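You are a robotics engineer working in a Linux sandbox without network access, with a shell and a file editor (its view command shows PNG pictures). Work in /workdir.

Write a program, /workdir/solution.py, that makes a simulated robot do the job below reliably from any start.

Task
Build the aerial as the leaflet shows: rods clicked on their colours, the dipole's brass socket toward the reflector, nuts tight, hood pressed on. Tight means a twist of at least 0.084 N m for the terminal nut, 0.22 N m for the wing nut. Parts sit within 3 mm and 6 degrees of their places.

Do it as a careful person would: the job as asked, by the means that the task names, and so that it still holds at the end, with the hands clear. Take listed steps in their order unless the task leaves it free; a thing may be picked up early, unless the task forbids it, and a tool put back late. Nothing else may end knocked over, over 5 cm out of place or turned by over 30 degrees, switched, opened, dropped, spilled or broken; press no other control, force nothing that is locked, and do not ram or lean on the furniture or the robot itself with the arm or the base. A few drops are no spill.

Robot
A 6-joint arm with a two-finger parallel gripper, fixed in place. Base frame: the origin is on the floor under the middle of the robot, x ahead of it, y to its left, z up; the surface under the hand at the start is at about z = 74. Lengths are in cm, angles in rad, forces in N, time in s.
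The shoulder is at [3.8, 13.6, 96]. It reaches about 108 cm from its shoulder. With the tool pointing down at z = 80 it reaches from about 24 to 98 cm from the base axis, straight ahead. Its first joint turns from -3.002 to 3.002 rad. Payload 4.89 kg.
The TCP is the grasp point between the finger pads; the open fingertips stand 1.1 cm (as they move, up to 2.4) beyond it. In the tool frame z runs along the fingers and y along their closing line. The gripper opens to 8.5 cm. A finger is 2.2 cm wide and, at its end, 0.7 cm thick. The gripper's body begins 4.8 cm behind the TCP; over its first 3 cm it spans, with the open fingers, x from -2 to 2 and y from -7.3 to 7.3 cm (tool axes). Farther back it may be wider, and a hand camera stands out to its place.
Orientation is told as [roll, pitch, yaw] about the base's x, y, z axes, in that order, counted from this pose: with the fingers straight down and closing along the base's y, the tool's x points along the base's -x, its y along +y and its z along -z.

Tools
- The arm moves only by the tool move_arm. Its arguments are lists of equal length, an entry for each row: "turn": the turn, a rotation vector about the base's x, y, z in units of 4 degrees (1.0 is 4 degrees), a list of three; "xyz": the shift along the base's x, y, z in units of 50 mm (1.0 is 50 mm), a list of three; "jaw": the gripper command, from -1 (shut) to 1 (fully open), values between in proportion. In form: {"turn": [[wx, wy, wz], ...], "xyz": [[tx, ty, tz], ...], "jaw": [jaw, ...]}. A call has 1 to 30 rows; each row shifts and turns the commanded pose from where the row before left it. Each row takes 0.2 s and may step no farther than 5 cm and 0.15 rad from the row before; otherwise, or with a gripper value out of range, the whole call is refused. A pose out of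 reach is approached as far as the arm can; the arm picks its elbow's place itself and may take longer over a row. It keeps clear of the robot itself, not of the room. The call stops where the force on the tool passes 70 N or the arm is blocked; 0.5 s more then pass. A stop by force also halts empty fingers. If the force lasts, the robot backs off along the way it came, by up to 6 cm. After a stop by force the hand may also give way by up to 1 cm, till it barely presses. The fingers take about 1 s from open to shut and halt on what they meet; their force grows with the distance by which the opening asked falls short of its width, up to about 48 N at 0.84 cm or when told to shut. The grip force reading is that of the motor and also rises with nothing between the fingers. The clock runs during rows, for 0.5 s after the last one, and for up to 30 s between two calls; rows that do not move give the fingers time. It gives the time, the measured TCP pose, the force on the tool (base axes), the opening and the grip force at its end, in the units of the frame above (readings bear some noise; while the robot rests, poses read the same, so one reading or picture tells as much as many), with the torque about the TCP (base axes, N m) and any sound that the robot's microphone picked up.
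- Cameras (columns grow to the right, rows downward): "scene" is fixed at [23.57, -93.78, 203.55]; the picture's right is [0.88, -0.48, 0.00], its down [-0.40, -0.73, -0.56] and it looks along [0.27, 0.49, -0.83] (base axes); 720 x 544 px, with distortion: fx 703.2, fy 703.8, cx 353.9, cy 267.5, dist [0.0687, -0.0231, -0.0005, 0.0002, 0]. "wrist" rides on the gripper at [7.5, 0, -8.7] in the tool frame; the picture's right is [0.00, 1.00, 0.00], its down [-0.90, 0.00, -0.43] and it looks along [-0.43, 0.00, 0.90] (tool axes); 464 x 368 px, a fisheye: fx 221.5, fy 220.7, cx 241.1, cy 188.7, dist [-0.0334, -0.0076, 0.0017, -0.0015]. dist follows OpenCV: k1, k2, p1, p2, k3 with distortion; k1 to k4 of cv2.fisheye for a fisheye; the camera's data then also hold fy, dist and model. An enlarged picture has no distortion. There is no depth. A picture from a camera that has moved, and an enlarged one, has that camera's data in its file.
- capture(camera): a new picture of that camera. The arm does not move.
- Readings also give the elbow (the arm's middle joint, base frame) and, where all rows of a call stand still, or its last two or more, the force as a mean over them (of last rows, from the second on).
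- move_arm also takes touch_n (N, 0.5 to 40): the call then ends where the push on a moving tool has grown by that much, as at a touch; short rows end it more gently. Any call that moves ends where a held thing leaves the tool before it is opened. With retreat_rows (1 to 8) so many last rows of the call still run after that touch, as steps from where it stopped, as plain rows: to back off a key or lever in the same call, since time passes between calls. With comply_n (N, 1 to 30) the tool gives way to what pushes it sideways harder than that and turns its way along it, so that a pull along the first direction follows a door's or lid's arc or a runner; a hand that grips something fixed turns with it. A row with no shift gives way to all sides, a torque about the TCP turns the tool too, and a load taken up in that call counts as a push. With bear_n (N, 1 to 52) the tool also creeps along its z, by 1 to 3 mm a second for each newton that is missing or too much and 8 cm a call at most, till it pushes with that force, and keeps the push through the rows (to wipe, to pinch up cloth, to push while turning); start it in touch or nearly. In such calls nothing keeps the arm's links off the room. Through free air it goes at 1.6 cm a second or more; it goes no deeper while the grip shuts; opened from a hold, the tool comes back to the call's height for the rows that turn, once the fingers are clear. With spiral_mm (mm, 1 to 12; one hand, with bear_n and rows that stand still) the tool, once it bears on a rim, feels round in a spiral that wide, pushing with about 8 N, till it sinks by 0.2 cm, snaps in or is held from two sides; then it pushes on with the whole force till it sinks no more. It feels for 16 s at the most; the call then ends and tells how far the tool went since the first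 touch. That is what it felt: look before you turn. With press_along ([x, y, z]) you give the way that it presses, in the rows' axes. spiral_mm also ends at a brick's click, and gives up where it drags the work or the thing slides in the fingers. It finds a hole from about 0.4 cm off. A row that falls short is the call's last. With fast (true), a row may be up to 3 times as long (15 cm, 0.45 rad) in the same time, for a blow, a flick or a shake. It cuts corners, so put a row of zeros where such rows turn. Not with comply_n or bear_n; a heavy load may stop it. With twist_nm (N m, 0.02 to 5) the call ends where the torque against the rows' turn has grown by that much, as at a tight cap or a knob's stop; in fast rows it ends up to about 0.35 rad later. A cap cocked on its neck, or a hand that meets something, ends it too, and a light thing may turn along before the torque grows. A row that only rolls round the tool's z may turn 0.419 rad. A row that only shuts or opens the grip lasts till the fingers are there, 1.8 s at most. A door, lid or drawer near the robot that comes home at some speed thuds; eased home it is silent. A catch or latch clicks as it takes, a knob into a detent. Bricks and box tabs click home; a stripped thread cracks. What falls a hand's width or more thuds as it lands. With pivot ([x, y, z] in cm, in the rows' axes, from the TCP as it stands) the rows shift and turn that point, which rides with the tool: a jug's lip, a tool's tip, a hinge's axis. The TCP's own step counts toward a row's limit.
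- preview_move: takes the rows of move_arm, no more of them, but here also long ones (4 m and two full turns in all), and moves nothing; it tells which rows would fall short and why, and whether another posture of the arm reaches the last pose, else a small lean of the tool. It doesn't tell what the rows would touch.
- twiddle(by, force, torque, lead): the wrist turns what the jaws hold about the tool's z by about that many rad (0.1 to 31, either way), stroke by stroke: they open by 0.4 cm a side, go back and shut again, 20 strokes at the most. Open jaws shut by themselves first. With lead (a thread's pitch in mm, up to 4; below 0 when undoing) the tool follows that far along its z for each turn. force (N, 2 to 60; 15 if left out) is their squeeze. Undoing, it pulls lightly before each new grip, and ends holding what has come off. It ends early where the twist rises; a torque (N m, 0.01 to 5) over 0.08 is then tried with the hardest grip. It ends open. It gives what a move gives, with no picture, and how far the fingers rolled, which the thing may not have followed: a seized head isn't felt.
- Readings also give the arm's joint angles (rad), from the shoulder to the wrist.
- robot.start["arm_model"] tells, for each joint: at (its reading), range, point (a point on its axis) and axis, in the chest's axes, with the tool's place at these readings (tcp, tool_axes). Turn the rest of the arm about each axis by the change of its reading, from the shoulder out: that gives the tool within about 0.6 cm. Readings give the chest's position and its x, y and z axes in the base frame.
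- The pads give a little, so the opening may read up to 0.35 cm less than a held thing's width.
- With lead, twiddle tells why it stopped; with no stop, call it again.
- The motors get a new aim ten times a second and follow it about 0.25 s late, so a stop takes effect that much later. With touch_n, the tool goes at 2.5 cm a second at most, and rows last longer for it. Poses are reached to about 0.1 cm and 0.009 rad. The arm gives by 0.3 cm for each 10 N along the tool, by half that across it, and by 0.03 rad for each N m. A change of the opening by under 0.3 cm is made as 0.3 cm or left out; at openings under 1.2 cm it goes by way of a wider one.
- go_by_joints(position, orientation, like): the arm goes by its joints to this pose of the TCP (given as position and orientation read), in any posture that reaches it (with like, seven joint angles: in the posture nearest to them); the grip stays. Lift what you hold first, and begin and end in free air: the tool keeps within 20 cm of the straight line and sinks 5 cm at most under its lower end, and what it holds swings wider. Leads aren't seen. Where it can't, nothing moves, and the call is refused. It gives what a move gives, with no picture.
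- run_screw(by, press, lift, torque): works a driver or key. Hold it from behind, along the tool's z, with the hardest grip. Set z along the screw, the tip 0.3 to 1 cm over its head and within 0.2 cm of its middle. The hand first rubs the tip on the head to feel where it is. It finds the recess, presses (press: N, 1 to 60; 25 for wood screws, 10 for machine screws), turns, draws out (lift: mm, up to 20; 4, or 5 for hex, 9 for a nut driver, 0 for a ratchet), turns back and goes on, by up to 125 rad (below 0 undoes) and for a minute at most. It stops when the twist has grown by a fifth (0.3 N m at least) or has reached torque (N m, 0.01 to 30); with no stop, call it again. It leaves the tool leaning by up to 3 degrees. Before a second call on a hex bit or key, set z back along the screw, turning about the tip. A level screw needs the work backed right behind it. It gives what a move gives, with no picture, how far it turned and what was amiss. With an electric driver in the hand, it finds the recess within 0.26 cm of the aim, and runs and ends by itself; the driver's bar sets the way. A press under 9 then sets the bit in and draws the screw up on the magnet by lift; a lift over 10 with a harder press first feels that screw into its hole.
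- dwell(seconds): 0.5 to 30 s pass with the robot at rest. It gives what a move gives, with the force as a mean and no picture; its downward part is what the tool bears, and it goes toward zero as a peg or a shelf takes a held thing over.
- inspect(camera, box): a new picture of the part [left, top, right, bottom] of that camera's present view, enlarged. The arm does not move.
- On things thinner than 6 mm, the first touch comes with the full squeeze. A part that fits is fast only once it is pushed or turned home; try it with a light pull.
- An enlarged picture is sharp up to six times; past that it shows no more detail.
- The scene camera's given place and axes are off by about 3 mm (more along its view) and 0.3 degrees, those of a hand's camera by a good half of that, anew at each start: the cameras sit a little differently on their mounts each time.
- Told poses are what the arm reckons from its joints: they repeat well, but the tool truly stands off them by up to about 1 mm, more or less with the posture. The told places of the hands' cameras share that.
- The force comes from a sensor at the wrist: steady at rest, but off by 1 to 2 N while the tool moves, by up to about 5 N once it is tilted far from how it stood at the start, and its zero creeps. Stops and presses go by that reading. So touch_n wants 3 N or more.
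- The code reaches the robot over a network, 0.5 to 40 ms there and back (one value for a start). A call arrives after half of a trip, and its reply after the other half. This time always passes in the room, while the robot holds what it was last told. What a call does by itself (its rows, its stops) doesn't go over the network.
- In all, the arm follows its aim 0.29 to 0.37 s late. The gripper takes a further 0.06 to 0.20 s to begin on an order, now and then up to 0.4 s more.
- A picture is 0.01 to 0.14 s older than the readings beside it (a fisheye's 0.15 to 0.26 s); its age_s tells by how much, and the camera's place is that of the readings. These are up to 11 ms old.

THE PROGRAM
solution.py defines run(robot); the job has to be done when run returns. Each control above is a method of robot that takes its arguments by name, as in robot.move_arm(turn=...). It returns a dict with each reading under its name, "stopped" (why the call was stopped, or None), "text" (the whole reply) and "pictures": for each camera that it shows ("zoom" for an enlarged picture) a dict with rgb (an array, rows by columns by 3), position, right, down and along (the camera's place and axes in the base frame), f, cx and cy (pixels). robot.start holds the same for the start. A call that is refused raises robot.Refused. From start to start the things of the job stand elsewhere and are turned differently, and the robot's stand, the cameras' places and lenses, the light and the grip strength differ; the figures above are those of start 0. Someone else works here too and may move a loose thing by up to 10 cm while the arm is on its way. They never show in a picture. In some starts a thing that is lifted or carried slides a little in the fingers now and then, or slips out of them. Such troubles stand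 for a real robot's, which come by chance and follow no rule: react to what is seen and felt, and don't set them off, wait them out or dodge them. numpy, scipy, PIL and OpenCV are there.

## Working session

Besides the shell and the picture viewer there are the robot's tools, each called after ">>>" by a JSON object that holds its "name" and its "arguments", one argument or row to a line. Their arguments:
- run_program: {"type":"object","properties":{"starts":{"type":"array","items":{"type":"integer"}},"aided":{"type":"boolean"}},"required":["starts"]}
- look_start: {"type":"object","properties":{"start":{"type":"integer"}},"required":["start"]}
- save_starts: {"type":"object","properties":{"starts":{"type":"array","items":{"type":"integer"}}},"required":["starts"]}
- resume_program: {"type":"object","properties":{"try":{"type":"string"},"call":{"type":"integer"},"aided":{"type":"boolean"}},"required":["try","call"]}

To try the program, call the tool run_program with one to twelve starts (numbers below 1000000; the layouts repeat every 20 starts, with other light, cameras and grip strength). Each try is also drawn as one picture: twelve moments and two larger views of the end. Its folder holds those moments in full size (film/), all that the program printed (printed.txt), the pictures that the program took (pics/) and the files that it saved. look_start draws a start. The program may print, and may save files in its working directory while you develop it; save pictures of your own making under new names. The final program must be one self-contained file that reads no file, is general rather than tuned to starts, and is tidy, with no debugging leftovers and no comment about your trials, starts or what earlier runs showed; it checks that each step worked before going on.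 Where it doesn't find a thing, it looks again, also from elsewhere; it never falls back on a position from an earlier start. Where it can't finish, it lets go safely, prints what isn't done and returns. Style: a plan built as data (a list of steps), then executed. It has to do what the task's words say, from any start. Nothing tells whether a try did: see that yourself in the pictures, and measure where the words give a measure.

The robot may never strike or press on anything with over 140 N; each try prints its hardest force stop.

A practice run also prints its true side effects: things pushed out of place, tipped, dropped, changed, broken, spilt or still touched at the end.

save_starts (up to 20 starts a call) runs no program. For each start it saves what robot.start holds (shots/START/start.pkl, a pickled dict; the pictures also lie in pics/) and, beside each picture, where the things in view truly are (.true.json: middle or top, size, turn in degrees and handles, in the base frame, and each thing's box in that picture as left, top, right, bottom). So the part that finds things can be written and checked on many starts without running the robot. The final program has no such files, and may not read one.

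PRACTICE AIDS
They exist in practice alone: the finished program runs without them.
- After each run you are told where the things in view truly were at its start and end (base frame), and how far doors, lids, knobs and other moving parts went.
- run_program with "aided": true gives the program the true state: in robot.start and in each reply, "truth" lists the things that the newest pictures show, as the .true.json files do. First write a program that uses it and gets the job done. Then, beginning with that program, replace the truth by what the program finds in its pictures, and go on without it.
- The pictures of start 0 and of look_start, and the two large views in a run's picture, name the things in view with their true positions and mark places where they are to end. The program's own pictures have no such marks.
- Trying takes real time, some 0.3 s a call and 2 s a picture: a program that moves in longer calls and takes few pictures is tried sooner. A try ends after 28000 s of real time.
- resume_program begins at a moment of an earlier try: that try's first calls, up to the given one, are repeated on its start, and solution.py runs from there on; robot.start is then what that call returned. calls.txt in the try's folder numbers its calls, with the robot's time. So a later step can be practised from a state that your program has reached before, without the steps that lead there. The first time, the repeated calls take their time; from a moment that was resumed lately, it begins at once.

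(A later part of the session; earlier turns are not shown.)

```bash
cd /workdir && sed -n 194,236p runs/079_start1034/log.txt; cat src/80_building.py
```

```text
 814 study blue rod True [21.9 69.2 75.0] tilt 89 lift 0.00 
 814 pick blue rod w2.52 lean 44/45 hold [-1.10 0.00 2.35] out [0.0 0.0 3.0] to [18.3 60.7 75.2] tilt 0
 820   gripped 2.56
 823   in_hand blue rod near [0.03 0.05 0.00][0.0 0.0 -0.0] 0.76 far [-0.00 0.05 0.04][0.0 0.4 -0.0] 0.79 
 825     move_arm {'touch_n': 3} 8 p [16.60 58.94 76.52] F [-1.3 -0.8 0.8] M [0.02 -0.07 -0.02] op 2.56 stopped in row 8: touch 
 837 study blue rod True [18.3 60.6 75.5] tilt 0 lift 0.00 
 837 pick blue rod w2.00 lean 0/0 hold [-0.00 -0.00 2.52] out [0.0 0.0 3.0] to [70.7 23.3 80.0] tilt 0
 843   gripped 2.0
 845   in_hand blue rod near [-0.02 0.06 -0.00][0.0 -0.0 -0.0] 0.29 far [0.16 0.07 0.38][0.0 -1.5 -0.0] 0.47 
 847     move_arm {'touch_n': 5} 9 p [70.68 23.26 83.88] F [-0.6 0.3 0.5] M [-0.11 0.04 0.00] op 2.0 stopped in row 6: touch 
 849     move_arm {'bear_n': 8, 'spiral_mm': 4, 'press_along': [0, 0, -1]} 10 p [70.54 23.25 83.63] F [1.0 -0.1 0.7] M [-0.02 0.05 0.03] op 2.0 stopped in row 10: it sank and bears again, or is held from two sides the tool went since the first touch: [-0.17, 0.0, 0.03]
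 852     move_arm {'touch_n': 5} 6 p [70.66 23.24 83.63] F [0.4 0.3 0.5] M [-0.01 0.08 0.02] op 2.0 stopped in row 4: touch 
 854     move_arm {'bear_n': 8, 'spiral_mm': 4, 'press_along': [0, 0, -1]} 10 p [70.58 23.18 83.62] F [0.7 1.2 1.1] M [-0.05 -0.01 -0.01] op 2.0 stopped in row 10: it sank and bears again, or is held from two sides the tool went since the first touch: [-0.08, -0.06, 0.02]
 857     move_arm {'touch_n': 5} 6 p [70.65 23.25 83.63] F [-0.6 1.4 0.6] M [-0.08 0.02 0.01] op 2.0 stopped in row 4: touch 
 859     move_arm {'bear_n': 8, 'spiral_mm': 4, 'press_along': [0, 0, -1]} 10 p [70.64 23.33 83.64] F [0.0 0.2 1.4] M [-0.05 0.03 0.00] op 2.0 stopped in row 10: it sank and bears again, or is held from two sides the tool went since the first touch: [0.01, 0.1, 0.02]
 862     move_arm {'touch_n': 5} 6 p [70.69 23.27 83.61] F [-0.8 0.1 0.7] M [-0.02 0.08 0.01] op 2.0 stopped in row 4: touch 
 864     move_arm {'bear_n': 8, 'spiral_mm': 4, 'press_along': [0, 0, -1]} 10 p [70.59 23.18 83.62] F [0.4 0.8 1.3] M [-0.04 0.06 0.01] op 2.0 stopped in row 10: it sank and bears again, or is held from two sides the tool went since the first touch: [-0.12, -0.1, 0.02]
 866 SETBACK the blue rod does not go onto its seat op [2.0, 2.0, 2.0, 2.0]
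 869     move_arm {'touch_n': 3} 20 p [60.70 9.76 78.70] F [-0.1 0.2 0.9] M [-0.02 0.01 0.02] op 2.0 stopped in row 11: touch 
 880 study blue rod True [60.7 9.9 75.5] tilt 0 lift 0.00 
 880 pick blue rod w2.00 lean 0/0 hold [-0.00 -0.00 2.52] out [-0.0 -0.0 3.0] to [70.7 23.3 80.0] tilt 0
 886   gripped 2.0
 888   in_hand blue rod near [0.02 0.07 0.00][0.0 -0.0 -0.0] 0.35 far [0.05 0.08 0.62][0.0 1.1 -0.0] 0.46 
 890     move_arm {'touch_n': 5} 11 p [70.75 23.35 84.73] F [-0.1 0.3 0.3] M [-0.03 0.01 0.01] op 2.0 stopped in row 3: touch 
 892     move_arm {'bear_n': 8, 'spiral_mm': 4, 'press_along': [0, 0, -1]} 10 p [70.63 23.13 83.65] F [-1.0 0.5 2.1] M [-0.02 -0.07 0.01] op 2.0 stopped in row 10: it sank and bears again, or is held from two sides the tool went since the first touch: [-0.15, -0.24, -1.05]
 895     move_arm {'touch_n': 5} 7 p [70.60 23.16 83.66] F [-1.0 0.6 1.1] M [-0.03 -0.06 0.01] op 2.0 stopped in row 5: touch 
 897     move_arm {'bear_n': 8, 'spiral_mm': 4, 'press_along': [0, 0, -1]} 10 p [70.51 23.12 83.63] F [0.2 0.9 0.8] M [0.01 0.01 0.02] op 2.0 stopped in row 10: it sank and bears again, or is held from two sides the tool went since the first touch: [-0.13, -0.05, 0.01]
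 900     move_arm {'touch_n': 5} 7 p [70.61 23.11 83.65] F [-0.1 0.5 0.7] M [-0.04 -0.02 0.01] op 2.0 stopped in row 4: touch 
 902     move_arm {'bear_n': 8, 'spiral_mm': 4, 'press_along': [0, 0, -1]} 10 p [70.49 23.09 83.63] F [0.7 0.7 0.7] M [0.02 0.00 0.02] op 2.0 stopped in row 10: it sank and bears again, or is held from two sides the tool went since the first touch: [-0.13, -0.03, 0.01]
 905     move_arm {'touch_n': 5} 7 p [70.58 23.13 83.64] F [0.3 1.2 0.4] M [-0.08 -0.01 0.00] op 2.0 stopped in row 4: touch 
 907     move_arm {'bear_n': 8, 'spiral_mm': 4, 'press_along': [0, 0, -1]} 10 p [70.52 23.07 83.61] F [0.6 1.3 1.3] M [-0.06 0.00 0.03] op 2.0 stopped in row 10: it sank and bears again, or is held from two sides the tool went since the first touch: [-0.09, -0.06, 0.01]
 909 SETBACK the blue rod does not go onto its seat op [2.0, 2.0, 2.0, 2.0]
 912     move_arm {'touch_n': 3} 20 p [60.66 9.79 78.71] F [-0.4 0.5 0.5] M [-0.07 -0.04 0.03] op 2.0 stopped in row 10: touch 
 923 study blue rod True [60.8 9.9 75.5] tilt 0 lift 0.00 
 923 pick blue rod w2.00 lean 0/0 hold [-0.00 -0.00 2.52] out [-0.0 -0.0 3.0] to [70.7 23.3 80.0] tilt 0
 929   gripped 2.0
 931   in_hand blue rod near [-0.11 0.08 -0.00][0.0 0.0 -0.0] 0.43 far [0.19 0.09 -0.30][0.0 5.5 -0.0] 0.54 
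 933     move_arm {'touch_n': 5} 9 p [70.66 23.12 83.24] F [-0.9 0.5 0.6] M [-0.06 0.01 0.01] op 2.0 stopped in row 9: touch 
 934   brought blue rod [0.04 -0.06 0.42]
 940     move_arm {'touch_n': 3} 13 p [70.71 23.30 84.37] F [-0.1 0.7 1.3] M [-0.12 -0.03 0.01] op 0.0 stopped in row 7: touch 
 944     move_arm {} 2 p [70.72 23.29 84.24] F [-3.6 -0.4 15.2] M [-0.09 0.14 0.03] op 0.0  heard: snap
 945 === done True click_on blue rod t 1396.9 cpu 120
 946 === done True withdraw jig t 1398.5 cpu 120
# ---------------------------------------------------------------- building

THINGS = [*FLAT, "dipole", *(colour + " rod" for colour in ROD_LENGTHS), "reflector", "hood", "balun",
          "first nut", "second nut", "wing nut"]

# How high above its seat each part first meets the aerial, below what height it is caught there, and below what height it has
# gone down beside it. A part that is farther aside than ASTRAY has missed its seat, too.
HEIGHTS = {"reflector": (1.8, 0.4, -0.5), "wing nut": (1.0, 0.85, 0.2), "dipole": (1.2, 0.6, -0.5), "balun": (1.05, 0.4, -0.5),
           "nut": (0.9, 0.82, 0.2), "hood": (2.3, 0.42, -0.5), **{colour + " rod": (1.2, 0.6, -0.5) for colour in ROD_LENGTHS}}
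ASTRAY = 0.6

# The parts that nothing guides along the boom while they are let down.
STRADDLING = ["dipole", *(colour + " rod" for colour in ROD_LENGTHS)]

# How the fingers drive a nut: the height of their tips above its seat at the first stroke and at the last, their opening while
# they drive and while they go back, the play before the nut follows, the fewest strokes and the twist to reach (N m).
# They work the wing nut as a fork round its hub.
Drive = namedtuple("Drive", "first_tips tips shut loose play strokes twist")
DRIVES = {"wing nut": Drive(0.5, 0.37, 1.7, 4.7, 0.49, 1, 0.33), "nut": Drive(1.7, 1.36, 0.4, 2.3, 1.2, 8, 0.11)}

# Readings of the last joint: the highest from which a nut's first turn fits in, where strokes end, and where a binding one may.
THREAD_START, STROKE_END, ROLL_END = -0.3, 1.9, 2.75

# Forces (N): the hardest press on a clip, and the sideways push from which a twist isn't the nut's but that of something beside it.
HARDEST_PRESS, RUBBING = 56, 10


class Builder:
    """The steps of the job. Each checks its result, and raises Setback if it has to be tried anew."""

    def __init__(self, robot):
        kinds = {"first nut": "nut", "second nut": "nut"}
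        self.things = {name: Thing(name, kinds.get(name)) for name in THINGS}
        self.room = Room(Linkage(robot.start), self.things)
        self.arm = Arm(robot, self.room)
        self.eyes, self.planner = Eyes(robot, self.arm, self.room), Planner(self.room)
        self.hands = Hands(self.arm, self.eyes, self.planner)

    def find(self, jig):
        """Surveys the bench and measures the jig."""
        views = self.eyes.begin()
        if jig.pose is None or self.things["leaflet"].pose is None:
            raise Setback("the jig or the leaflet is not to be seen")
        self.eyes.calibrate(views)
        jig.built = True
        for name in SEATS:
            if self.things[name].pose is None or self.things[name].shape.radius < 2.5:
                self.eyes.locate(self.things[name])

    def covered_by(self, element):
        """The loose parts on the aerial's site that an element would make hard to get at."""
        place = carry(self.room.seat_of(element), element.shape.outline)
        outlines = {t: carry(t.pose, t.shape.outline) for t in self.room.others(element) if t.name in SEATS and not t.built}
        return [t for t, outline in outlines.items()
                if self.room.off_site(outline).min() < 0.5 and cdist(outline[:, :2], place[:, :2]).min() < 8]

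    def make_room(self, element):
        """Takes away the parts that an element would cover."""
        for _ in SEATS:
            for part in self.covered_by(element)[:1]:
                self.eyes.locate(part)
                self.hands.put_aside(part)

    def offset(self, seat):
        """Where the load stands, seen from a seat."""
        return (inv(seat) @ self.arm.tool @ self.arm.load.hold)[:3, 3]

    def bring(self, part):
        """Fetches a part and lets it down on its seat till it is caught there; returns the seat turned to suit."""
        arm, (entry, caught, missed) = self.arm, HEIGHTS[part.kind]
        seat = self.hands.fetch(part, self.room.seat_of(part))
        if part.kind in DRIVES:
            seat = seat @ pose(axes=rot(max(arm.roll(self.hands.tool_for(seat)) - THREAD_START + 0.05, 0) * Z))
        self.hands.hover(seat, entry + 0.4)
        ways, aim = np.array([part.kind not in STRADDLING, 1, 0]), seat
        for _ in range(4):
            arm.move(self.hands.tool_for(aim, -0.05), step=0.2, touch_n=5, loaded=True)
            arm.check_load()
            *aside, height = self.offset(seat)
            if height < missed or np.hypot(*aside) > ASTRAY:
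                break
            if height < caught:
                return seat
            arm.move(arm.aim, rest=9, bear_n=8, spiral_mm=4, press_along=[0, 0, -1])
            arm.check_load()
            if self.offset(seat)[2] < missed:
                break
            aim = seat @ pose(self.offset(seat) * ways)
            arm.move(self.hands.tool_for(aim, self.offset(seat)[2] + 0.25), loaded=True)
        raise Setback("the %s does not go onto its seat" % part.name)

    def lay_on(self, part):
        """Leaves a part lying in its seat."""
        self.hands.let_go(self.bring(part))
        if not self.eyes.still_there(part):
            raise Setback("the %s does not stay in its seat" % part.name)
        part.built = True

    def click_on(self, part):
        """Lays a part in its seat and presses on its middle with the shut fingers, harder and harder till it snaps."""
        arm = self.arm
        if not part.built:
            arm.heard = ""
            self.lay_on(part)
        upright = rot(swing_onto(arm.aim[:3, 2], -Z)) @ arm.aim[:3, :3]
        above = pose(part.pose[:3, 3] + (part.shape.high[2] + fingertip(0) + 1.0) * Z, upright)
        arm.set_jaws(0)
        arm.travel(above)
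        arm.move(shifted(above, -2.4 * Z), step=0.2, touch_n=3, loaded=True)
        for _ in range(14):
            if "snap" not in arm.heard and arm.force[2] < HARDEST_PRESS:
                arm.move(shifted(arm.aim, -0.2 * Z), rest=1, loaded=True)
        arm.move(shifted(above, 1.5 * Z), step=1.5)
        if arm.heard.rfind("snap") <= arm.heard.rfind("pop"):
            part.built = False
            raise Setback("the %s does not click" % part.name)

    def regain(self, nut):
        """Feels whether a nut sits on its stud already, as it may after a setback, and if so grips it there."""
        arm, drive, place = self.arm, DRIVES[nut.kind], self.room.seat_of(nut)[:3, 3]
        tools = twins("nut", pose(place + (drive.tips + fingertip(drive.shut)) * Z, TOOL_DOWN))
        tool = tools[self.planner.reach_cost(tools).argmin()]
        nut.pose, nut.built = None, False
        arm.spread()
        arm.set_jaws(drive.loose, 3)
        arm.travel(shifted(tool, 3.5 * Z))
        if arm.move(tool, step=0.5, touch_n=5) and arm.set_jaws(0.4, 5) > 0.9:
            axes = tool[:3, :3] @ TOOL_DOWN @ rot((arm.opening > 2.5) * np.pi / 2 * Z)
            arm.load, arm.gripped = Load(nut, inv(arm.tool) @ pose(place + HEIGHTS[nut.kind][1] * Z, axes)), arm.opening
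        else:
            arm.set_jaws(drive.loose)
            arm.move(shifted(tool, 3.5 * Z))

    def start_thread(self, nut):
        """Turns a nut on its stud under a light push till the thread holds it against a light pull."""
        arm = self.arm
        for _ in range(3):
            arm.roll_by(min(THREAD_START - arm.roll(), 0), 0.2, loaded=True)
            arm.check_load()
            arm.roll_by(STROKE_END - THREAD_START, 0.15, bear_n=4)
            arm.check_load()
            bearing = arm.tool
            arm.move(shifted(bearing, 0.5 * Z), step=0.17, rest=1, loaded=True)
            arm.check_load()
            held = arm.tool[2, 3] - bearing[2, 3] < 0.18
            arm.move(shifted(bearing, 0.1 * Z), step=0.2, loaded=True)
            if held:
                nut.pose, nut.built, arm.load = pose(self.room.seat_of(nut)[:3, 3], (bearing @ arm.load.hold)[:3, :3]), True, None
                return
        raise Setback("the thread does not take the %s" % nut.name)

    def stroke(self, nut, centre, binds):
        """Takes a nut afresh and turns it, in small steps once it binds; returns the twists of these steps, sorted."""
        arm, drive, twists = self.arm, DRIVES[nut.kind], [0.0] * 3
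        arm.move(pose(centre, arm.aim[:3, :3]))
        square = arm.roll() - np.arctan2(*(inv(nut.pose) @ arm.aim)[:2, 1])
        arm.roll_by((square + ROLL_END) % np.pi - ROLL_END - arm.roll(), rest=2)
        zero = arm.torque[2]
        arm.set_jaws(drive.shut)
        binds = (binds or not arm.roll_by(STROKE_END - arm.roll(), twist_nm=0.7 * drive.twist, loaded=True)
                 or arm.torque[2] - zero > 0.6 * drive.twist)
        while binds and arm.roll() < ROLL_END and twists[-3] < drive.twist and np.hypot(*arm.force[:2]) < RUBBING:
            arm.move(pose(centre, arm.aim[:3, :3] @ rot(0.1 * Z)), rest=1, loaded=True)
            bisect.insort(twists, arm.torque[2] - zero)
        nut.pose = pose(nut.pose[:3, 3], rot(drive.play * Z) @ arm.aim[:3, :3] @ TOOL_DOWN)
        arm.set_jaws(drive.loose)
        return twists

    def tighten(self, nut):
        """Drives a nut down its thread till three readings of one stroke show it tight."""
        arm, drive, twists = self.arm, DRIVES[nut.kind], [0.0]
        axis = np.r_[arm.tool[:2, 3], nut.pose[2, 3] + fingertip(drive.shut)]
        arm.set_jaws(drive.loose)
        arm.move(arm.aim, rest=1)
        for count in range(1, 21):
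            tips = np.interp(count, (1, 8), (drive.first_tips, drive.tips))
            twists = self.stroke(nut, axis + tips * Z, twists[-1] > 0.6 * drive.twist)
            if count >= drive.strokes and twists[-3] >= drive.twist:
                break
        arm.move(shifted(arm.aim, 3.5 * Z), step=1.2)
        if twists[-3] < drive.twist:
            raise Setback("the %s does not come tight" % nut.name)

    def screw_on(self, nut):
        if nut.built or nut.pose is None:
            self.regain(nut)
        if not self.arm.load:
            self.bring(nut)
        self.start_thread(nut)
        self.tighten(nut)

    def withdraw(self, jig):
        self.arm.spread()
        self.arm.travel(self.room.raised(self.arm.aim, 22, FULL_OPENING, None))
```

```bash
cd /workdir && cat src/70_handling.py; cat src/90_plan.py
```

```text
# ---------------------------------------------------------------- picking up and putting down

SQUEEZE = {"hood": 0.4}
FAIR_COST = 2.5


class Hands:
    """Picks things up, carries them and puts them down."""

    def __init__(self, arm, eyes, planner):
        self.arm, self.eyes, self.planner = arm, eyes, planner
        self.resorts = deque([self.rake, self.snatch, self.drag])

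    def pick(self, thing, move):
        """Grips a thing and gets it clear. Unless that works, the planner will prefer other grips from then on."""
        arm, (start, grip) = self.arm, move.way_in
        self.planner.misses.append(grip)
        arm.set_jaws(spare(move.width), 1)
        arm.travel(start)
        if not self.eyes.still_there(thing):
            raise Setback("the %s has moved" % thing.name)
        arm.move(shifted(grip, unit((start - grip)[:3, 3])), grip, step=0.5, touch_n=5, rest=1)
        if gap(arm.tool, grip)[0] > 0.3:
            arm.move(start)
            raise Setback("the fingers met something on their way to the %s" % thing.name)
        arm.gripped = arm.set_jaws(0 if move.rough else move.width - SQUEEZE.get(thing.kind, 0.9), 3)
        if not (0.2 if move.rough else move.width - 0.38) < arm.gripped < move.width + 0.25:
            arm.set_jaws(spare(move.width))
            arm.move(start)
            raise Setback("the fingers did not close on the %s as they should" % thing.name)
        arm.load = Load(thing, shifted(move.hold, at(inv(arm.tool), grip[:3, 3]) * [1, 0, 1]))
        for T in move.way_out:
            if not arm.move(T, step=1.5):
                arm.move(T, step=0.5, touch_n=10)
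        arm.check_load()
        self.planner.misses.pop()

    def tool_for(self, T, height=0.0):
        """The tool's pose that has the load this high above a pose."""
        return shifted(T @ inv(self.arm.load.hold), height * Z)

    def load_height(self):
        return lowest(self.arm.load.thing.shape, self.arm.aim @ self.arm.load.hold)

    def hover(self, T, height):
        """Carries the load to this high above a pose, and makes up for how it has slid."""
        self.arm.travel(self.tool_for(T, height + 1.0))
        self.arm.load = self.arm.load._replace(hold=self.eyes.in_hand(*self.arm.load))
        self.arm.move(self.tool_for(T, height))
        self.arm.check_load()

    def let_go(self, T=None):
        """Opens the fingers, leaving the load where it is or where it will settle, and draws back."""
        arm = self.arm
        thing, hold = arm.load
        thing.pose, arm.load = arm.tool @ hold if T is None else T, None
        arm.set_jaws(spare(arm.gripped + 0.1), 3)
        way = self.planner.way_in(arm.aim, arm.gripped + 0.1)
        arm.move(shifted(arm.aim, -3.5 * arm.aim[:3, 2]) if way is None else way[0], step=1.2)

    def put_down(self, T):
        self.hover(T, 0.8)
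        self.arm.move(self.tool_for(T, -0.12), step=0.12, touch_n=3)
        self.arm.check_load()
        self.let_go(T)

    def free(self):
        """Puts down whatever the hand still holds: on a bare spot, or for want of one on what is under it."""
        arm = self.arm
        if arm.load:
            arm.move(shifted(arm.aim, np.clip(13 - self.load_height(), 0, 3.5) * Z), step=1.0)
            arm.check_load()
            spot = self.planner.spot_for(arm.load, arm.aim, arm.opening)
            if spot is not None:
                arm.travel(self.tool_for(spot, 2.0))
            arm.move(shifted(arm.aim, -(self.load_height() + 1.0) * Z), step=0.15, touch_n=3)
            self.let_go()

    def rake(self, thing):
        """Sweeps a small thing into the open with a loose rod; tells whether there was a way to."""
        arm, rods = self.arm, [t for t in self.arm.room.others(thing) if t.kind.endswith("rod") and not t.built]
        for rod in rods if thing.shape.radius < 5 else []:
            self.eyes.locate(rod)
            move = self.planner.by_the_end(rod) if thing.pose is not None else None
            stops = move and self.planner.sweep(thing, rod, move)
            if stops is not None:
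                self.pick(rod, move)
                self.hover(stops[0], 0.0)
                outside, behind, beyond = self.tool_for(stops)
                if arm.move(behind, step=0.4, touch_n=4):
                    arm.move(beyond, step=0.3, touch_n=4)
                    thing.pose = shifted(thing.pose, (arm.aim - behind)[:3, 3])
                    arm.move(behind, step=1.2)
                arm.move(outside, step=1.2)
                self.free()
                return True
        return False

    def snatch(self, thing):
        """Gets a nut out in a rough grip; tells whether there was a way to."""
        move = self.planner.anyhow(thing) if thing.kind.endswith("nut") else None
        if move is not None:
            self.pick(thing, move)
            self.free()
        return move is not None

    def drag(self, thing):
        """Draws a thing into the open under the shut fingers; tells whether there was a way to."""
        arm, way = self.arm, self.planner.to_open(thing)
        if way is not None:
            step = (way[1] - way[0])[:3, 3]
            arm.set_jaws(0)
            arm.travel(shifted(way[0], 1.5 * Z))
            arm.move(shifted(way[0], -0.4 * Z), step=0.15, touch_n=4, loaded=True)
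            arm.move(arm.aim, rest=3, bear_n=7)
            arm.move(shifted(arm.aim, step), step=0.3, bear_n=7)
            arm.move(shifted(arm.aim, 3 * Z), step=1.2)
            thing.pose = shifted(thing.pose, step)
        return way is not None

    def dislodge(self, thing):
        """Gets a thing out of a spot where no proper grip reaches it. A resort that fails comes last from then on."""
        for _ in range(len(self.resorts)):
            self.resorts.rotate(-1)
            if thing.pose is None or self.resorts[-1](thing):
                return self.resorts.rotate(1)
        raise Setback("there is no way to grip the %s" % thing.name)

    def put_aside(self, thing, limit=FAIR_COST, depth=0):
        """Moves a thing to a bare spot; if it is hemmed in, a loose part that is in its way instead, or else dislodges it."""
        move = self.planner.to_bench(thing, limit)
        if move is not None:
            self.pick(thing, move)
            return self.put_down(move.target)
        hindrance = self.planner.in_the_way(thing) if depth < 2 else None
        if hindrance is None:
            return self.dislodge(thing)
        self.eyes.locate(hindrance)
        return self.put_aside(hindrance, limit, depth + 1)

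    def fetch(self, thing, seat):
        """Takes a thing in a grip that suits its seat, first standing it up if need be; returns the seat turned to suit.

        The reflector's legs are too short for a leaning hand to stand it up on the bench, so it goes to its seat from its side.
        """
        for attempt in range(6):
            self.eyes.locate(thing)
            lenient = attempt > 1 or (thing.kind == "reflector" and thing.pose[2, 2] < 0.5)
            move = self.planner.to_seat(thing, seat, lenient)
            if move is not None:
                self.pick(thing, move)
                return move.target
            self.put_aside(thing, FAIR_COST + 0.5 * attempt)
        raise Setback("the %s won't stand up" % thing.name)
# ---------------------------------------------------------------- the plan

PLAN_OF_WORK = [
    (Builder.find, "jig"),
    (Builder.make_room, "reflector"),
    (Builder.lay_on, "reflector"),
    (Builder.screw_on, "wing nut"),
    (Builder.make_room, "dipole"),
    (Builder.click_on, "dipole"),
    (Builder.lay_on, "balun"),
    (Builder.screw_on, "first nut"),
    (Builder.screw_on, "second nut"),
    (Builder.click_on, "hood"),
    *((action, colour + " rod") for colour in ROD_LENGTHS for action in (Builder.make_room, Builder.click_on)),
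    (Builder.withdraw, "jig"),
]
ATTEMPTS = 12


def attempt(robot, builder, action, name):
    """Carries out a step, trying anew after a setback; tells whether it was done."""
    for _ in range(ATTEMPTS):
        try:
            builder.hands.free()
            action(builder, builder.things[name])
            return True
        except (Setback, robot.Refused) as trouble:
            print("%s, %s: %s" % (action.__name__, name, trouble))
    return False


def run(robot):
    builder = Builder(robot)
    for index, (action, name) in enumerate(PLAN_OF_WORK):
        if not attempt(robot, builder, action, name):
            print("Not done:", "; ".join("%s, %s" % (a.__name__, n) for a, n in PLAN_OF_WORK[index:-1]))
            attempt(robot, builder, *PLAN_OF_WORK[-1])
            return
    print("The aerial is built.")
```

```bash
cd /workdir && ls runs/079_start1034/pics | tail -40 | tr '\n' ' '; sed -n '845,866p' runs/079_start1034/calls.txt | cut -c1-220; cat dev/z.py; cat dev/t75.py
```

```text
889_zoom.json 889_zoom.png 893_zoom.json 893_zoom.png 898_zoom.json 898_zoom.png 927_zoom.json 927_zoom.png 928_zoom.json 928_zoom.png 930_zoom.json 930_zoom.png 931_zoom.json 931_zoom.png 933_zoom.json 933_zoom.png 934_zoom.json 934_zoom.png 937_zoom.json 937_zoom.png 942_zoom.json 942_zoom.png 971_zoom.json 971_zoom.png 972_zoom.json 972_zoom.png 974_zoom.json 974_zoom.png 975_zoom.json 975_zoom.png 977_zoom.json 977_zoom.png 978_zoom.json 978_zoom.png 981_zoom.json 981_zoom.png 986_zoom.json 986_zoom.png 992_zoom.json 992_zoom.png 845 1230.4 s inspect
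846 1231.3 s move_arm
847 1233.1 s move_arm
848 1234.1 s dwell
849 1239.3 s move_arm
850 1240.3 s dwell
851 1241.1 s move_arm
852 1242.4 s move_arm
853 1243.5 s dwell
854 1250.1 s move_arm
855 1251.1 s dwell
856 1251.9 s move_arm
857 1253.3 s move_arm
858 1254.3 s dwell
859 1259.3 s move_arm
860 1260.3 s dwell
861 1261.1 s move_arm
862 1262.4 s move_arm
863 1263.4 s dwell
864 1269.7 s move_arm
865 1270.7 s dwell
866 1271.5 s move_arm
# z.py run cols scale calls... : montage of the zoom pictures of these calls (a-b ranges allowed)
import sys,glob; sys.path.insert(0,'/workdir/dev'); from mont import mont
run=sys.argv[1] if sys.argv[1]!='-' else sorted(glob.glob('/workdir/runs/*'))[-1]
F=sorted(glob.glob(run+'/pics/*zoom.png'),key=lambda f:int(f.split('/')[-1].split('_')[0]))
D=dict(zip([int(l.split()[0]) for l in open(run+'/calls.txt') if l.split()[-1]=='inspect'][-len(F):],F)); sel=[]
for a in sys.argv[4:]:
    lo,hi=map(int,(a.split('-')*2)[:2]); sel+=[n for n in D if lo<=n<=hi]
mont([D[n] for n in sel],int(sys.argv[2]),float(sys.argv[3]),'/workdir/tmp/m1.png',[str(n) for n in sel])
import glob,re,numpy as np,collections
B=collections.defaultdict(list); S=collections.defaultdict(list); SP=collections.defaultdict(list); T=collections.defaultdict(list)
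for f in sorted(glob.glob('/workdir/runs/0[5-7]*/log.txt')):
    L=open(f).read().split('\n'); last=None; cnt=0; spir=0
    for i,l in enumerate(L):
        if 'spiral_mm' in l: spir+=1
        if 'pick ' in l: spir=0
        m=re.search(r'brought (.*) \[(.*)\]',l)
        if m:
            k=m[1].replace('first ','').replace('second ',''); k='rod' if k.endswith('rod') else k
            B[k].append([*map(float,m[2].split()),spir]); cnt=0
        m=re.search(r'stroke (.*?) \[(.*?)\] \[(.*?)\] (\d+) \[(.*)\]',l)
        if m:
            k=m[1].replace('first ','').replace('second ',''); cnt+=1
            last=(k,cnt,int(m[4]),f.split('/')[-2]); S[k].append([*map(float,m[2].split()),*map(float,m[3].split()),cnt])
        if '=== done True screw_on' in l and last: T[last[0]].append(last[1:]); last=None
        m=re.search(r"\{'bear_n': 4\}.*F \[(.*?)\]",l)
        if m: SP['bear'].append(list(map(float,m[1].split())))
        m=re.search(r"twist_nm': (0\.\d\d).*F \[(.*?)\]",l)
        if m: SP[m[1]].append(list(map(float,m[2].split())))
np.set_printoptions(precision=2,suppress=True,linewidth=170)
for k,v in B.items():
    v=np.array(v); r=np.hypot(v[:,0],v[:,1]); print(k,len(v),'spiral share %.2f'%(v[:,3]>0).mean(),'lateral',np.percentile(r,[50,90,99,100]),'|y|',np.abs(v[:,1]).max(),'z',np.percentile(v[:,2],[0,1,10,50,90,100]))
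for k,v in S.items():
    v=np.array(v); print(k,'stroke off',np.percentile(np.hypot(v[:,0],v[:,1]),[50,99,100]))
for k,v in T.items(): print(k,'strokes',sorted(collections.Counter(x[0] for x in v).items()),'steps',sorted(collections.Counter(x[1] for x in v).items()))
for k,v in SP.items():
    v=np.array(v); print(k,len(v),'side force',np.percentile(np.hypot(v[:,0],v[:,1]),[50,90,99,100]))
```

```bash
cd /workdir && timeout 60 python3 dev/z.py runs/079_start1034 3 1.0 844-845 887-888 930-931; ls runs/079_start1034/ runs/079_start1034/film | tr '\n' ' '; timeout 100 python3 dev/t75.py
```

```text
runs/079_start1034/: calls.txt events.pkl film film.png log.txt pics printed.txt solution.py state_00.txt state_01.txt state_02.txt state_03.txt state_04.txt state_05.txt state_06.txt state_07.txt state_08.txt state_09.txt state_10.txt state_11.txt state_12.txt state_13.txt state_14.txt state_15.txt state_16.txt state_17.txt state_18.txt state_19.txt state_20.txt  runs/079_start1034/film: 00_0s.png 01_63s.png 02_114s.png 03_181s.png 04_256s.png 05_356s.png 06_444s.png 07_613s.png 08_841s.png 09_1039s.png 10_1216s.png 11_1399s.png reflector 48 spiral share 0.23 lateral [0.06 0.17 0.37 0.45] |y| 0.45 z [-0.14 -0.13 -0.03  0.01  0.14  0.39]
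wing nut 47 spiral share 0.26 lateral [0.05 0.16 0.32 0.33] |y| 0.2 z [0.32 0.38 0.58 0.62 0.66 0.7 ]
dipole 41 spiral share 0.32 lateral [0.06 0.18 0.33 0.35] |y| 0.32 z [0.09 0.09 0.11 0.16 0.41 0.5 ]
balun 36 spiral share 0.17 lateral [0.04 0.22 0.41 0.45] |y| 0.32 z [0.07 0.07 0.08 0.12 0.17 0.2 ]
nut 74 spiral share 0.19 lateral [0.04 0.09 0.3  0.32] |y| 0.15 z [0.42 0.44 0.5  0.55 0.59 0.82]
hood 31 spiral share 0.13 lateral [0.03 0.07 0.58 0.58] |y| 0.22 z [0.05 0.07 0.13 0.17 0.37 0.4 ]
rod 158 spiral share 0.25 lateral [0.04 0.13 0.57 0.59] |y| 0.59 z [-0.05  0.1   0.12  0.17  0.46  0.6 ]
wing nut stroke off [0.04 0.47 0.64]
nut stroke off [0.04 0.21 0.25]
wing nut strokes [(1, 1), (12, 30), (13, 8)] steps [(3, 3), (4, 7), (5, 16), (6, 10), (7, 2), (9, 1)]
nut strokes [(9, 71)] steps [(3, 40), (4, 12), (5, 1), (6, 2), (7, 9), (8, 5), (10, 1), (18, 1)]
bear 120 side force [ 3.34  7.02 11.71 13.1 ]
0.23 42 side force [0.58 1.95 3.6  3.71]
0.07 73 side force [0.86 1.74 2.17 2.2 ]
```

View /workdir/tmp/m1.png

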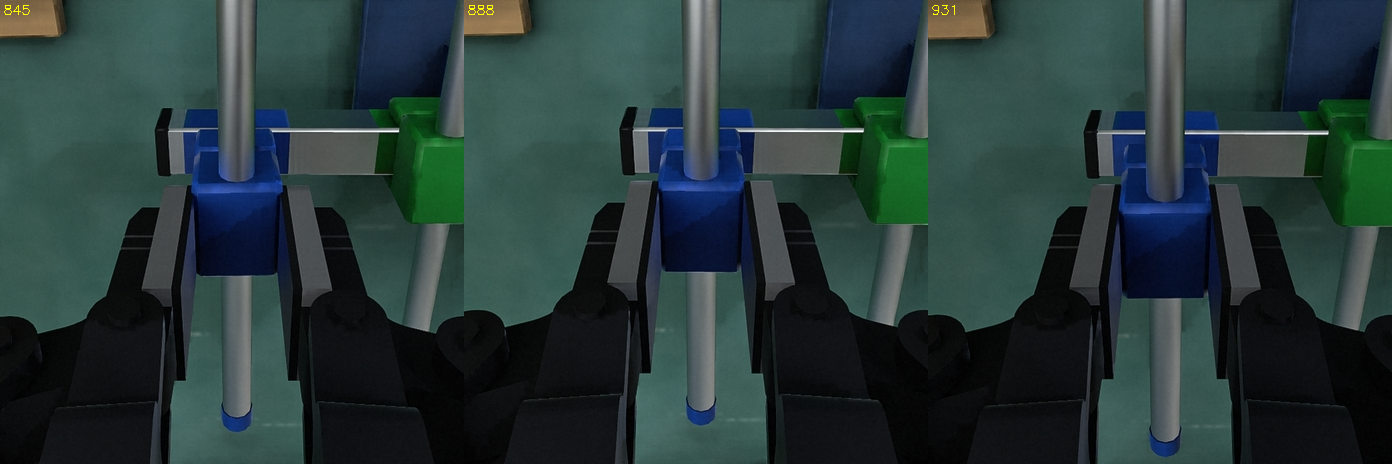

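```bash
cd /workdir && grep -n "def in_hand" -A42 src/60_eyes.py; grep -n "def in_hand" -B2 -A22 dev/harness.py | head -70
```

```text
307:    def in_hand(self, thing, hold):
308-        """How a thing sits in the fingers: as supposed but for a small sideways error, unless it has clearly slid."""
309-        tool, shape, known = self.arm.tool, thing.shape, self.known(thing)
310-        views = [self.view(self.focus(thing, tool @ hold), min(shape.radius + 1.5, 5))]
311-        near, share = fit_edges(shape, tool @ hold, views, known, PINCHED, 0.15, tool[:3, :3])
312-        far, better = max((fit_edges(shape, tool @ hold, views, known, SLID, reach, tool[:3, :3]) for reach in (0.5, 1.2)),
313-                          key=lambda fit: fit[1])
314-        return inv(tool) @ (far if better > share + 0.22 else near)
315-
316-    def focus(self, thing, T):
317-        """The point of a thing's length that is nearest to the fingers."""
318-        along = at(inv(T), self.arm.tool[:3, 3])[1]
319-        return at(T, thing.shape.middle + Y * np.clip(along, *both(max(thing.shape.high[1] - 4, 0))))
320-
321-    @staticmethod
322-    def right_way_round(thing, T, search, views):
323-        """Tells apart the poses of a thing that have almost the same outline."""
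324-        if thing.kind == "dipole":
325-            twins = np.array([T, T @ pose(axes=rot(np.pi * Z))])
326-            return twins[search.weigh(twins)[0].argmax()]
327-        if thing.kind in LEADS and LEADS[thing.kind](T, views) < 0:
328-            T = overturned(thing, T)
329-        if thing.kind == "nut":
330-            level = unit(np.cross(Z, T[:3, 2])) if abs(T[2, 2]) < 0.95 else T[:3, 1]
331-            return pose(T[:3, 3], np.c_[np.cross(level, T[:3, 2]), level, T[:3, 2]])
332-        return T
```

```bash
cd /workdir && cat src/55_fitting.py
```

```text
# ---------------------------------------------------------------- finding a thing's pose

WOODEN = ("board", "long batten", "short batten")
FLAT = ("jig", "leaflet", *WOODEN)
STEADY = ("dipole", "hood", "balun", "reflector")

# A wing nut on its side may roll on its hub by this much, till a wing meets the bench.
WING_ROLL = 0.29


def rests_of(kind):
    """The axes with which a kind of thing can lie on the bench; upright comes first."""
    rolled = rot(np.array(both(WING_ROLL))[:, None] * Z) @ X
    ways = {"hood": [X / 2, Y / 2], "dipole": [Y / 2, Y / 1.2], "wing nut": [X / 2, X / 1.5, *rolled / 2]}
    sides = np.pi * np.array(ways.get(kind, [Y / 2]))
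    return rot([0 * X] if kind in FLAT else [0 * X, *sides, *-sides, np.pi * Y])


def laid(shape, middles, axes, lifts=0.0):
    """Poses with these axes whose middles lie over these places, and whose lowest points are at the lifts."""
    places = middles - axes @ shape.middle
    places[..., 2] = BENCH_Z + np.asarray(lifts) - (axes[..., 2, :] @ shape.hull.T).min(-1)
    return pose(places, axes)


def lowest(shape, poses):
    return (poses[..., 2, :3] @ shape.hull.T).min(-1) + poses[..., 2, 3] - BENCH_Z


class Search:
    """Breeds poses of a thing till they explain the colours in some views."""

    def __init__(self, thing, views, known, dice):
        self.kind, self.shape, self.dice = thing.kind, thing.shape, dice
        self.evidence = [Evidence(view, self.shape, known) for view in views]
        self.area = self.shape.shown.sum(1).max()

    def weigh(self, poses, samples=None):
        count = len(self.shape.skin)
        some = slice(None) if samples is None or samples >= count else self.dice.permutation(count)[:samples]
        scale = count / min(samples or count, count)
        return sum(e.weigh(poses, some) for e in self.evidence) * scale / self.area

    def score(self, poses, samples=None):
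        """The evidence for each pose, less what is unlikely in it: lying high or askew, or turned as this thing seldom is."""
        support, seen = self.weigh(poses, samples)
        askew = np.sqrt(np.maximum(1 - np.abs(poses[:, 2, :3]).max(-1) ** 2, 0))
        toppled = (self.kind in STEADY) * (poses[:, 2, 2] < 0.5)
        averted = (self.kind == "leaflet") * (np.sum(poses[:, :2, 1] * poses[:, :2, 3], -1) < 0)
        rolled = (self.kind == "reflector") * np.abs(poses[:, 2, 0] * poses[:, 2, 2])
        doubt = 0.03 * lowest(self.shape, poses) + 0.12 * (np.minimum(askew, 0.3) + toppled) + 0.3 * rolled + averted
        surplus = support - seen * doubt - 0.2
        return np.where(surplus > 0, surplus, surplus / (seen + 0.2))

    def quality(self, T):
        """The share of what is seen of the thing that speaks for this pose, and how much is seen."""
        support, seen = self.weigh(T[None])[:, 0]
        return support / max(seen, 0.25), seen

    def seeds(self, allowed, count):
        """Poses that put some point of the thing where its colour shows; most lie flat on the bench."""
        shape, dice, loose = self.shape, self.dice, self.kind not in FLAT
        eyes, places, areas = np.split(np.concatenate([e.spots() for e in self.evidence]), [3, 6], axis=1)
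        areas = areas[:, 0] * allowed(places)
        if not areas.any():
            return np.zeros((0, 4, 4))
        crowd = np.unique(np.round(places[:, :2] / 3), axis=0, return_inverse=True)[1].ravel()
        odds = areas / np.sqrt(np.bincount(crowd, areas)[crowd] + 1e-9)
        chosen = dice.choice(len(places), count, p=odds / odds.sum())
        pitches = loose * dice.normal(0, 0.4, (count, 1)) * (dice.random((count, 1)) < 0.25)
        axes = rot(dice.uniform(-np.pi, np.pi, (count, 1)) * Z) @ rot(pitches * X) @ dice.choice(rests_of(self.kind), count)
        poses = laid(shape, np.zeros((count, 3)), axes, loose * dice.choice([0, 0, 0, 0, 3, 6], count))
        main = shape.skin[self.evidence[0].colour_of == 0, :3]
        anchors = at(poses, shape.middle) + 0.7 * (axes @ (dice.choice(main, count) - shape.middle)[..., None])[..., 0] + 0.3 * Z
        eyes, rays = eyes[chosen], (places - eyes)[chosen]
        return shifted(poses, eyes + rays * (anchors - eyes)[:, 2:] / rays[:, 2:] - anchors)

    def offspring(self, poses, stride):
        n, shape, dice = len(poses), self.shape, self.dice
        sizes = stride * np.exp(dice.uniform(-2.2, 0, (n, 1)))
        halves = (shape.high - shape.low) / 2
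        axes, lifts = poses[:, :3, :3], lowest(shape, poses)
        steps = axes @ (sizes * dice.normal(size=(n, 3)) * np.sqrt(halves / halves.mean()))[..., None]
        middles = at(poses, shape.middle) + steps[..., 0]
        axes = rot(sizes * dice.normal(size=(n, 1)) / shape.radius * Z) @ axes
        leap = dice.random(n)
        if self.kind in FLAT:
            return laid(shape, middles, rot(np.pi * (leap < 0.1)[:, None] * Z) @ axes)
        levers = np.sqrt(np.square(halves).sum() - np.square(halves))
        axes = axes @ rot(1.5 * sizes * dice.normal(size=(n, 3)) / levers * (dice.random((n, 3)) < 0.3))
        flips = np.eye(3)[dice.choice(3, n, p=halves / halves.sum())] * dice.integers(1, 4, (n, 1)) * np.pi / 2
        axes = axes @ rot(flips * (leap < 0.12)[:, None])
        nearest = np.eye(3)[np.abs(axes[:, 2]).argmax(-1)] * np.sign(axes[:, 2])
        axes = rot(swing_onto((axes @ nearest[..., None])[..., 0], Z) * (leap > 0.85)[:, None]) @ axes
        tops = np.where(lifts > 2.5, 11, 3)
        lifts = lifts + 1.5 * sizes[:, 0] * dice.normal(size=n) * (dice.random(n) < 0.35)
        return laid(shape, middles, axes, np.clip(lifts, 0, tops) * (dice.random(n) > 0.1))

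    def distinct(self, poses, scores, count, apart):
        """The best poses that differ from each other."""
        order = np.argsort(-scores)[:400]
        marks = carry(poses[order], self.shape.middle + np.diag(np.maximum(self.shape.high - self.shape.low, 3) / 2))
        keep, free = [], np.ones(len(order), bool)
        while free.any() and len(keep) < count:
            keep.append(free.argmax())
            free &= np.linalg.norm(marks - marks[keep[-1]], axis=-1).max(-1) > apart
        return poses[order[keep]]

    def run(self, allowed, guesses=(), count=8000):
        """The best pose, or None where nothing of the thing's colour shows."""
        poses = np.concatenate([self.seeds(allowed, count), np.reshape(guesses, (-1, 4, 4))])
        if not len(poses):
            return None
        poses = np.concatenate([self.distinct(poses, self.score(poses, 120), 40, 1.2), np.reshape(guesses, (-1, 4, 4))])
        size = 0.5 + 0.1 * self.shape.radius
        for keep, stride, samples in [(20, 1.5, 150)] * 3 + [(10, 1.0, 250)] * 4 + [(4, 0.6, 500)] * 4 + [(1, 0.3, 900)] * 3:
            brood = np.repeat(poses, 120000 // samples // len(poses), 0)
            poses = np.concatenate([poses, self.offspring(brood, stride * size)])
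            poses = self.distinct(poses, self.score(poses, samples) - 9 * ~allowed(at(poses, self.shape.middle)), keep, 1.2)
        return poses[0]


def contour(shape, T, view, depth):
    """The edges of a shape that a view shows: places, unit normals in the picture, and weights."""
    eye = at(inv(T), view.eye)
    core, tangent, first, second, rounding = np.split(shape.edges, [3, 6, 9, 12], axis=1)
    sight = unit(eye - core)
    facing = np.c_[np.sum(first * sight, -1), np.sum(second * sight, -1)]
    bulge, across = unit(first + second), unit(np.cross(tangent, sight))
    across *= np.where(np.sum(across * bulge, -1) < 0, -1, 1)[:, None]
    crease = (facing > 0.08).all(-1)
    places = core + rounding * np.where(crease[:, None], bulge, across)
    lit = (np.c_[first @ T[2, :3], second @ T[2, :3]] > 0.4) & (facing > 0)
    mirror = np.array([s.colour == "metal" and not s.round for s in shape.solids])[shape.edge_solid]
    weights = np.where(mirror, np.where(lit.any(-1), 1.0, 0.15), np.where(crease, 0.25, 1.0))
    weights = np.where(shape.edge_solid < 0, 1.0, weights) * (facing.max(-1) >= 0)
    weights *= np.linalg.norm(np.cross(tangent, sight), axis=-1) * ~shape.hides(places, eye, shape.edge_solid)
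    places = carry(T, places)
    pixels, distance = view.project(places)
    cells, inside = view.cells(pixels)
    weights *= inside & (distance < depth[cells] + 0.4)
    along = unit(view.project(places + 0.01 * tangent @ T[:3, :3].T)[0] - pixels)
    keep = weights > 0.05
    return places[keep], (along[:, ::-1] * [1, -1])[keep], weights[keep]


def common_shift(strength, normals, weights, reach):
    """The shift of all edge samples together that puts most of them on edges, as an offset along each normal."""
    shifts = np.array(list(itertools.product(np.linspace(-reach, reach, 21), repeat=2)))
    shifts = shifts[np.linalg.norm(shifts, axis=1) <= reach]
    widened = maximum_filter1d(strength, 2 * int(reach / 16) + 1, axis=1)
    cells = np.round(normals @ shifts.T).astype(int) + strength.shape[1] // 2
    votes = weights @ np.take_along_axis(widened, cells, 1) * (1 - 0.3 * np.square(shifts / reach).sum(-1))
    return normals @ shifts[votes.argmax()]


def edge_offsets(view, pixels, normals, weights, reach):
    """How far along each normal the matching edge lies, in pixels, and how far that may be trusted (0 to 1)."""
    steps = np.arange(-np.ceil(reach) - 4, np.ceil(reach) + 5)
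    lines = pixels[:, None] + steps[:, None] * normals[:, None]
    profile = sum(cv2.remap(view.smooth, (lines + side * (normals[:, ::-1] * [1, -1])[:, None]).astype(np.float32), None,
                            cv2.INTER_LINEAR, borderMode=cv2.BORDER_REPLICATE) for side in (-2, 0, 2)) / 3
    slope = np.linalg.norm(profile[:, 2:] - profile[:, :-2], axis=-1)
    left, middle, right = slope[:, :-2], slope[:, 1:-1], slope[:, 2:]
    clarity = middle ** 2 / (middle ** 2 + 0.04 ** 2)
    strength = clarity * middle ** 0.3
    apart = (steps[2:-2] - common_shift(strength, normals, weights, reach)[:, None]) / max(0.6 * reach, 2.0)
    peaks = (middle >= left) & (middle >= right)
    best = (np.arange(len(pixels)), np.argmax(strength * peaks * np.exp(-np.square(apart)), -1))
    between = (right - left)[best] / np.maximum(2 * (2 * middle - left - right)[best], 1e-6)
    return steps[2:-2][best[1]] + np.clip(between, -0.5, 0.5), (clarity * peaks / (1 + np.square(2 * apart)))[best]


def nudged(T, step, centre):
    return shifted(turned(T, step[3:], centre), step[:3])


def edge_equations(shape, T, view, depth, reach):
    """Weighted rows that tie a small shift and turn of the pose, about its middle, to the edges seen (in cm)."""
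    places, normals, weights = contour(shape, T, view, depth)
    if len(places) < 4:
        return np.zeros((0, 3)), np.zeros((0, 3)), np.zeros(0), np.zeros(0), np.zeros(2)
    pixels, distance = view.project(places)
    scale = view.f / np.median(distance)
    offsets, clarity = edge_offsets(view, pixels, normals, weights, max(reach * scale, 1.0))
    planes = np.c_[normals, -np.sum(normals * (pixels - view.centre), -1) / view.f] @ view.camera[:3, :3].T
    planes *= (view.f / distance / scale)[:, None]
    trust = weights * clarity
    return places, planes, offsets / scale, trust * min(scale / 30, 1.5) ** 2, np.array([trust.sum(), weights.sum()])


def fit_edges(shape, T, views, known, freedom, reach=0.35, axes=np.eye(3)):
    """Refines a pose by the edges in some views; freedom gives how far it may shift (cm) and turn (rad) on each of the axes.

    Returns the pose and the share of its edges that were found.
    """
    depths = [cv2.erode(view.expect(known)[0], np.ones((3, 3))).ravel() for view in views]
    springs = np.kron(np.eye(2), axes) * 0.03 / freedom
    stiffness, moved = springs @ springs.T, np.zeros(6)
    for span in np.geomspace(reach, 0.05, 8):
        centre = at(T, shape.middle)
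        *columns, tallies = zip(*(edge_equations(shape, T, view, depth, span) for view, depth in zip(views, depths)))
        places, planes, offsets, trust = map(np.concatenate, columns)
        rows = np.c_[planes, np.cross(places - centre, planes)]
        step = np.linalg.solve(rows.T * trust @ rows + stiffness, rows.T * trust @ offsets - stiffness @ moved)
        T, moved = nudged(T, step, centre), moved + step
    found, shown = sum(tallies) + np.array([0, 1e-6])
    return T, found / shown


def fit_mount(jig, views, known, gains):
    """The correction of the camera's mount with which views of the jig from several sides agree; refines the jig's pose."""
    stiffness = np.diag((0.25 / np.array([2, 2, 0.015, 0.0005, 0.0005, 0.1, 0.2, 0.2, 0.2, 0.004, 0.004, 0.004])) ** 2)
    correction, moved = pose(), np.zeros(12)
    jig.pose = laid(jig.shape, jig.middle(), rot(swing_onto(jig.pose[:3, 2], Z)) @ jig.pose[:3, :3])
    depths = [cv2.erode(view.expect(known)[0], np.ones((3, 3))).ravel() for view in views]
    for span in np.geomspace(1.2, 0.05, 10):
        centre, normal, right = jig.middle(), stiffness.copy(), -stiffness @ moved
        for view, depth in zip(views, depths):
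            places, planes, offsets, trust, _ = edge_equations(jig.shape, jig.pose, view, depth, span)
            axes = view.tool[:3, :3]
            rows = np.c_[planes, np.cross(places - centre, planes), -planes @ axes, -np.cross(places - view.eye, planes) @ axes]
            normal, right = normal + rows.T * trust @ rows, right + rows.T * trust @ offsets
        step = np.linalg.solve(normal, right)
        jig.pose, moved = nudged(jig.pose, step[:6], centre), moved + step
        correction = nudged(correction, step[6:], at(correction, views[0].told[:3, 3]))
        for view in views:
            view.adjust(correction, gains)
    return correction


def reds_at(view, places):
    """The red channel of a view at a grid of places."""
    pixels = view.project(places)[0].astype(np.float32)
    return cv2.remap(view.rgb, pixels, None, cv2.INTER_LINEAR, borderMode=cv2.BORDER_REPLICATE)[..., 0]


def knurl_lead(T, views):
    """How much rougher the side of a terminal nut looks on its upper half than on its lower."""
    roughness = np.full(2, 1e-3)
    for view in views:
        eye = at(inv(T), view.eye)
        angles = np.arctan2(eye[1], eye[0]) + np.linspace(-0.9, 0.9, 37)
        for half, heights in enumerate((np.linspace(0.15, 0.6, 6), np.linspace(1.0, 1.55, 6))):
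            places = np.array([np.c_[0.64 * np.cos(angles), 0.64 * np.sin(angles), np.full(37, z)] for z in heights])
            shades = np.log(reds_at(view, carry(T, places)).mean(0) + 20)
            roughness[half] += np.sort(np.abs(np.diff(shades[::2], 2)))[:-3].mean()
    return np.log(roughness[1] / roughness[0])


def hollow_lead(T, views):
    """How much more the underside of a hood than its top looks like a bright rim round a dark hollow."""
    square, lead = ring(1, 9, 48) / np.abs(ring(1, 9, 48)).max(-1, keepdims=True), 0.0
    borders = np.array([square * (SHAPES["hood"].high - inset) for inset in (0.06, 0.15, 0.5, 0.7)])
    for view in views:
        for side, height in ((-1, 0), (1, SHAPES["hood"].high[2])):
            shades = np.log(reds_at(view, carry(T, borders + height * Z)) + 10.0)
            facing = side * unit(at(inv(T), view.eye) - height * Z)[2]
            lead -= side * max(facing, 0) * (np.median(shades[:2].max(0) - shades[2:].mean(0)) - 0.25)
    return lead


def plain_lead(T, views):
    """How much plainer the upturned top of a reflector looks than its underside would, with the legs standing across it."""
    strips = np.array([np.linspace((x, -2.5, 0.8), (x, 2.5, 0.8), 51) for x in both(0.55)])
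    shades = np.log([reds_at(view, carry(T, strips)) + 20.0 for view in views])
    ridges = np.sort(np.abs(shades[..., 2:] - shades[..., :-2]))[..., -6:].mean(-1).min()
    return (0.15 - ridges) * (T[2, 2] > 0.7)


def overturned(thing, T):
    """A pose turned over about the middle of the thing's main body."""
    return turned(T, np.pi * T[:3, 0], at(T, 0.4 * Z if thing.kind == "reflector" else thing.shape.middle))
```

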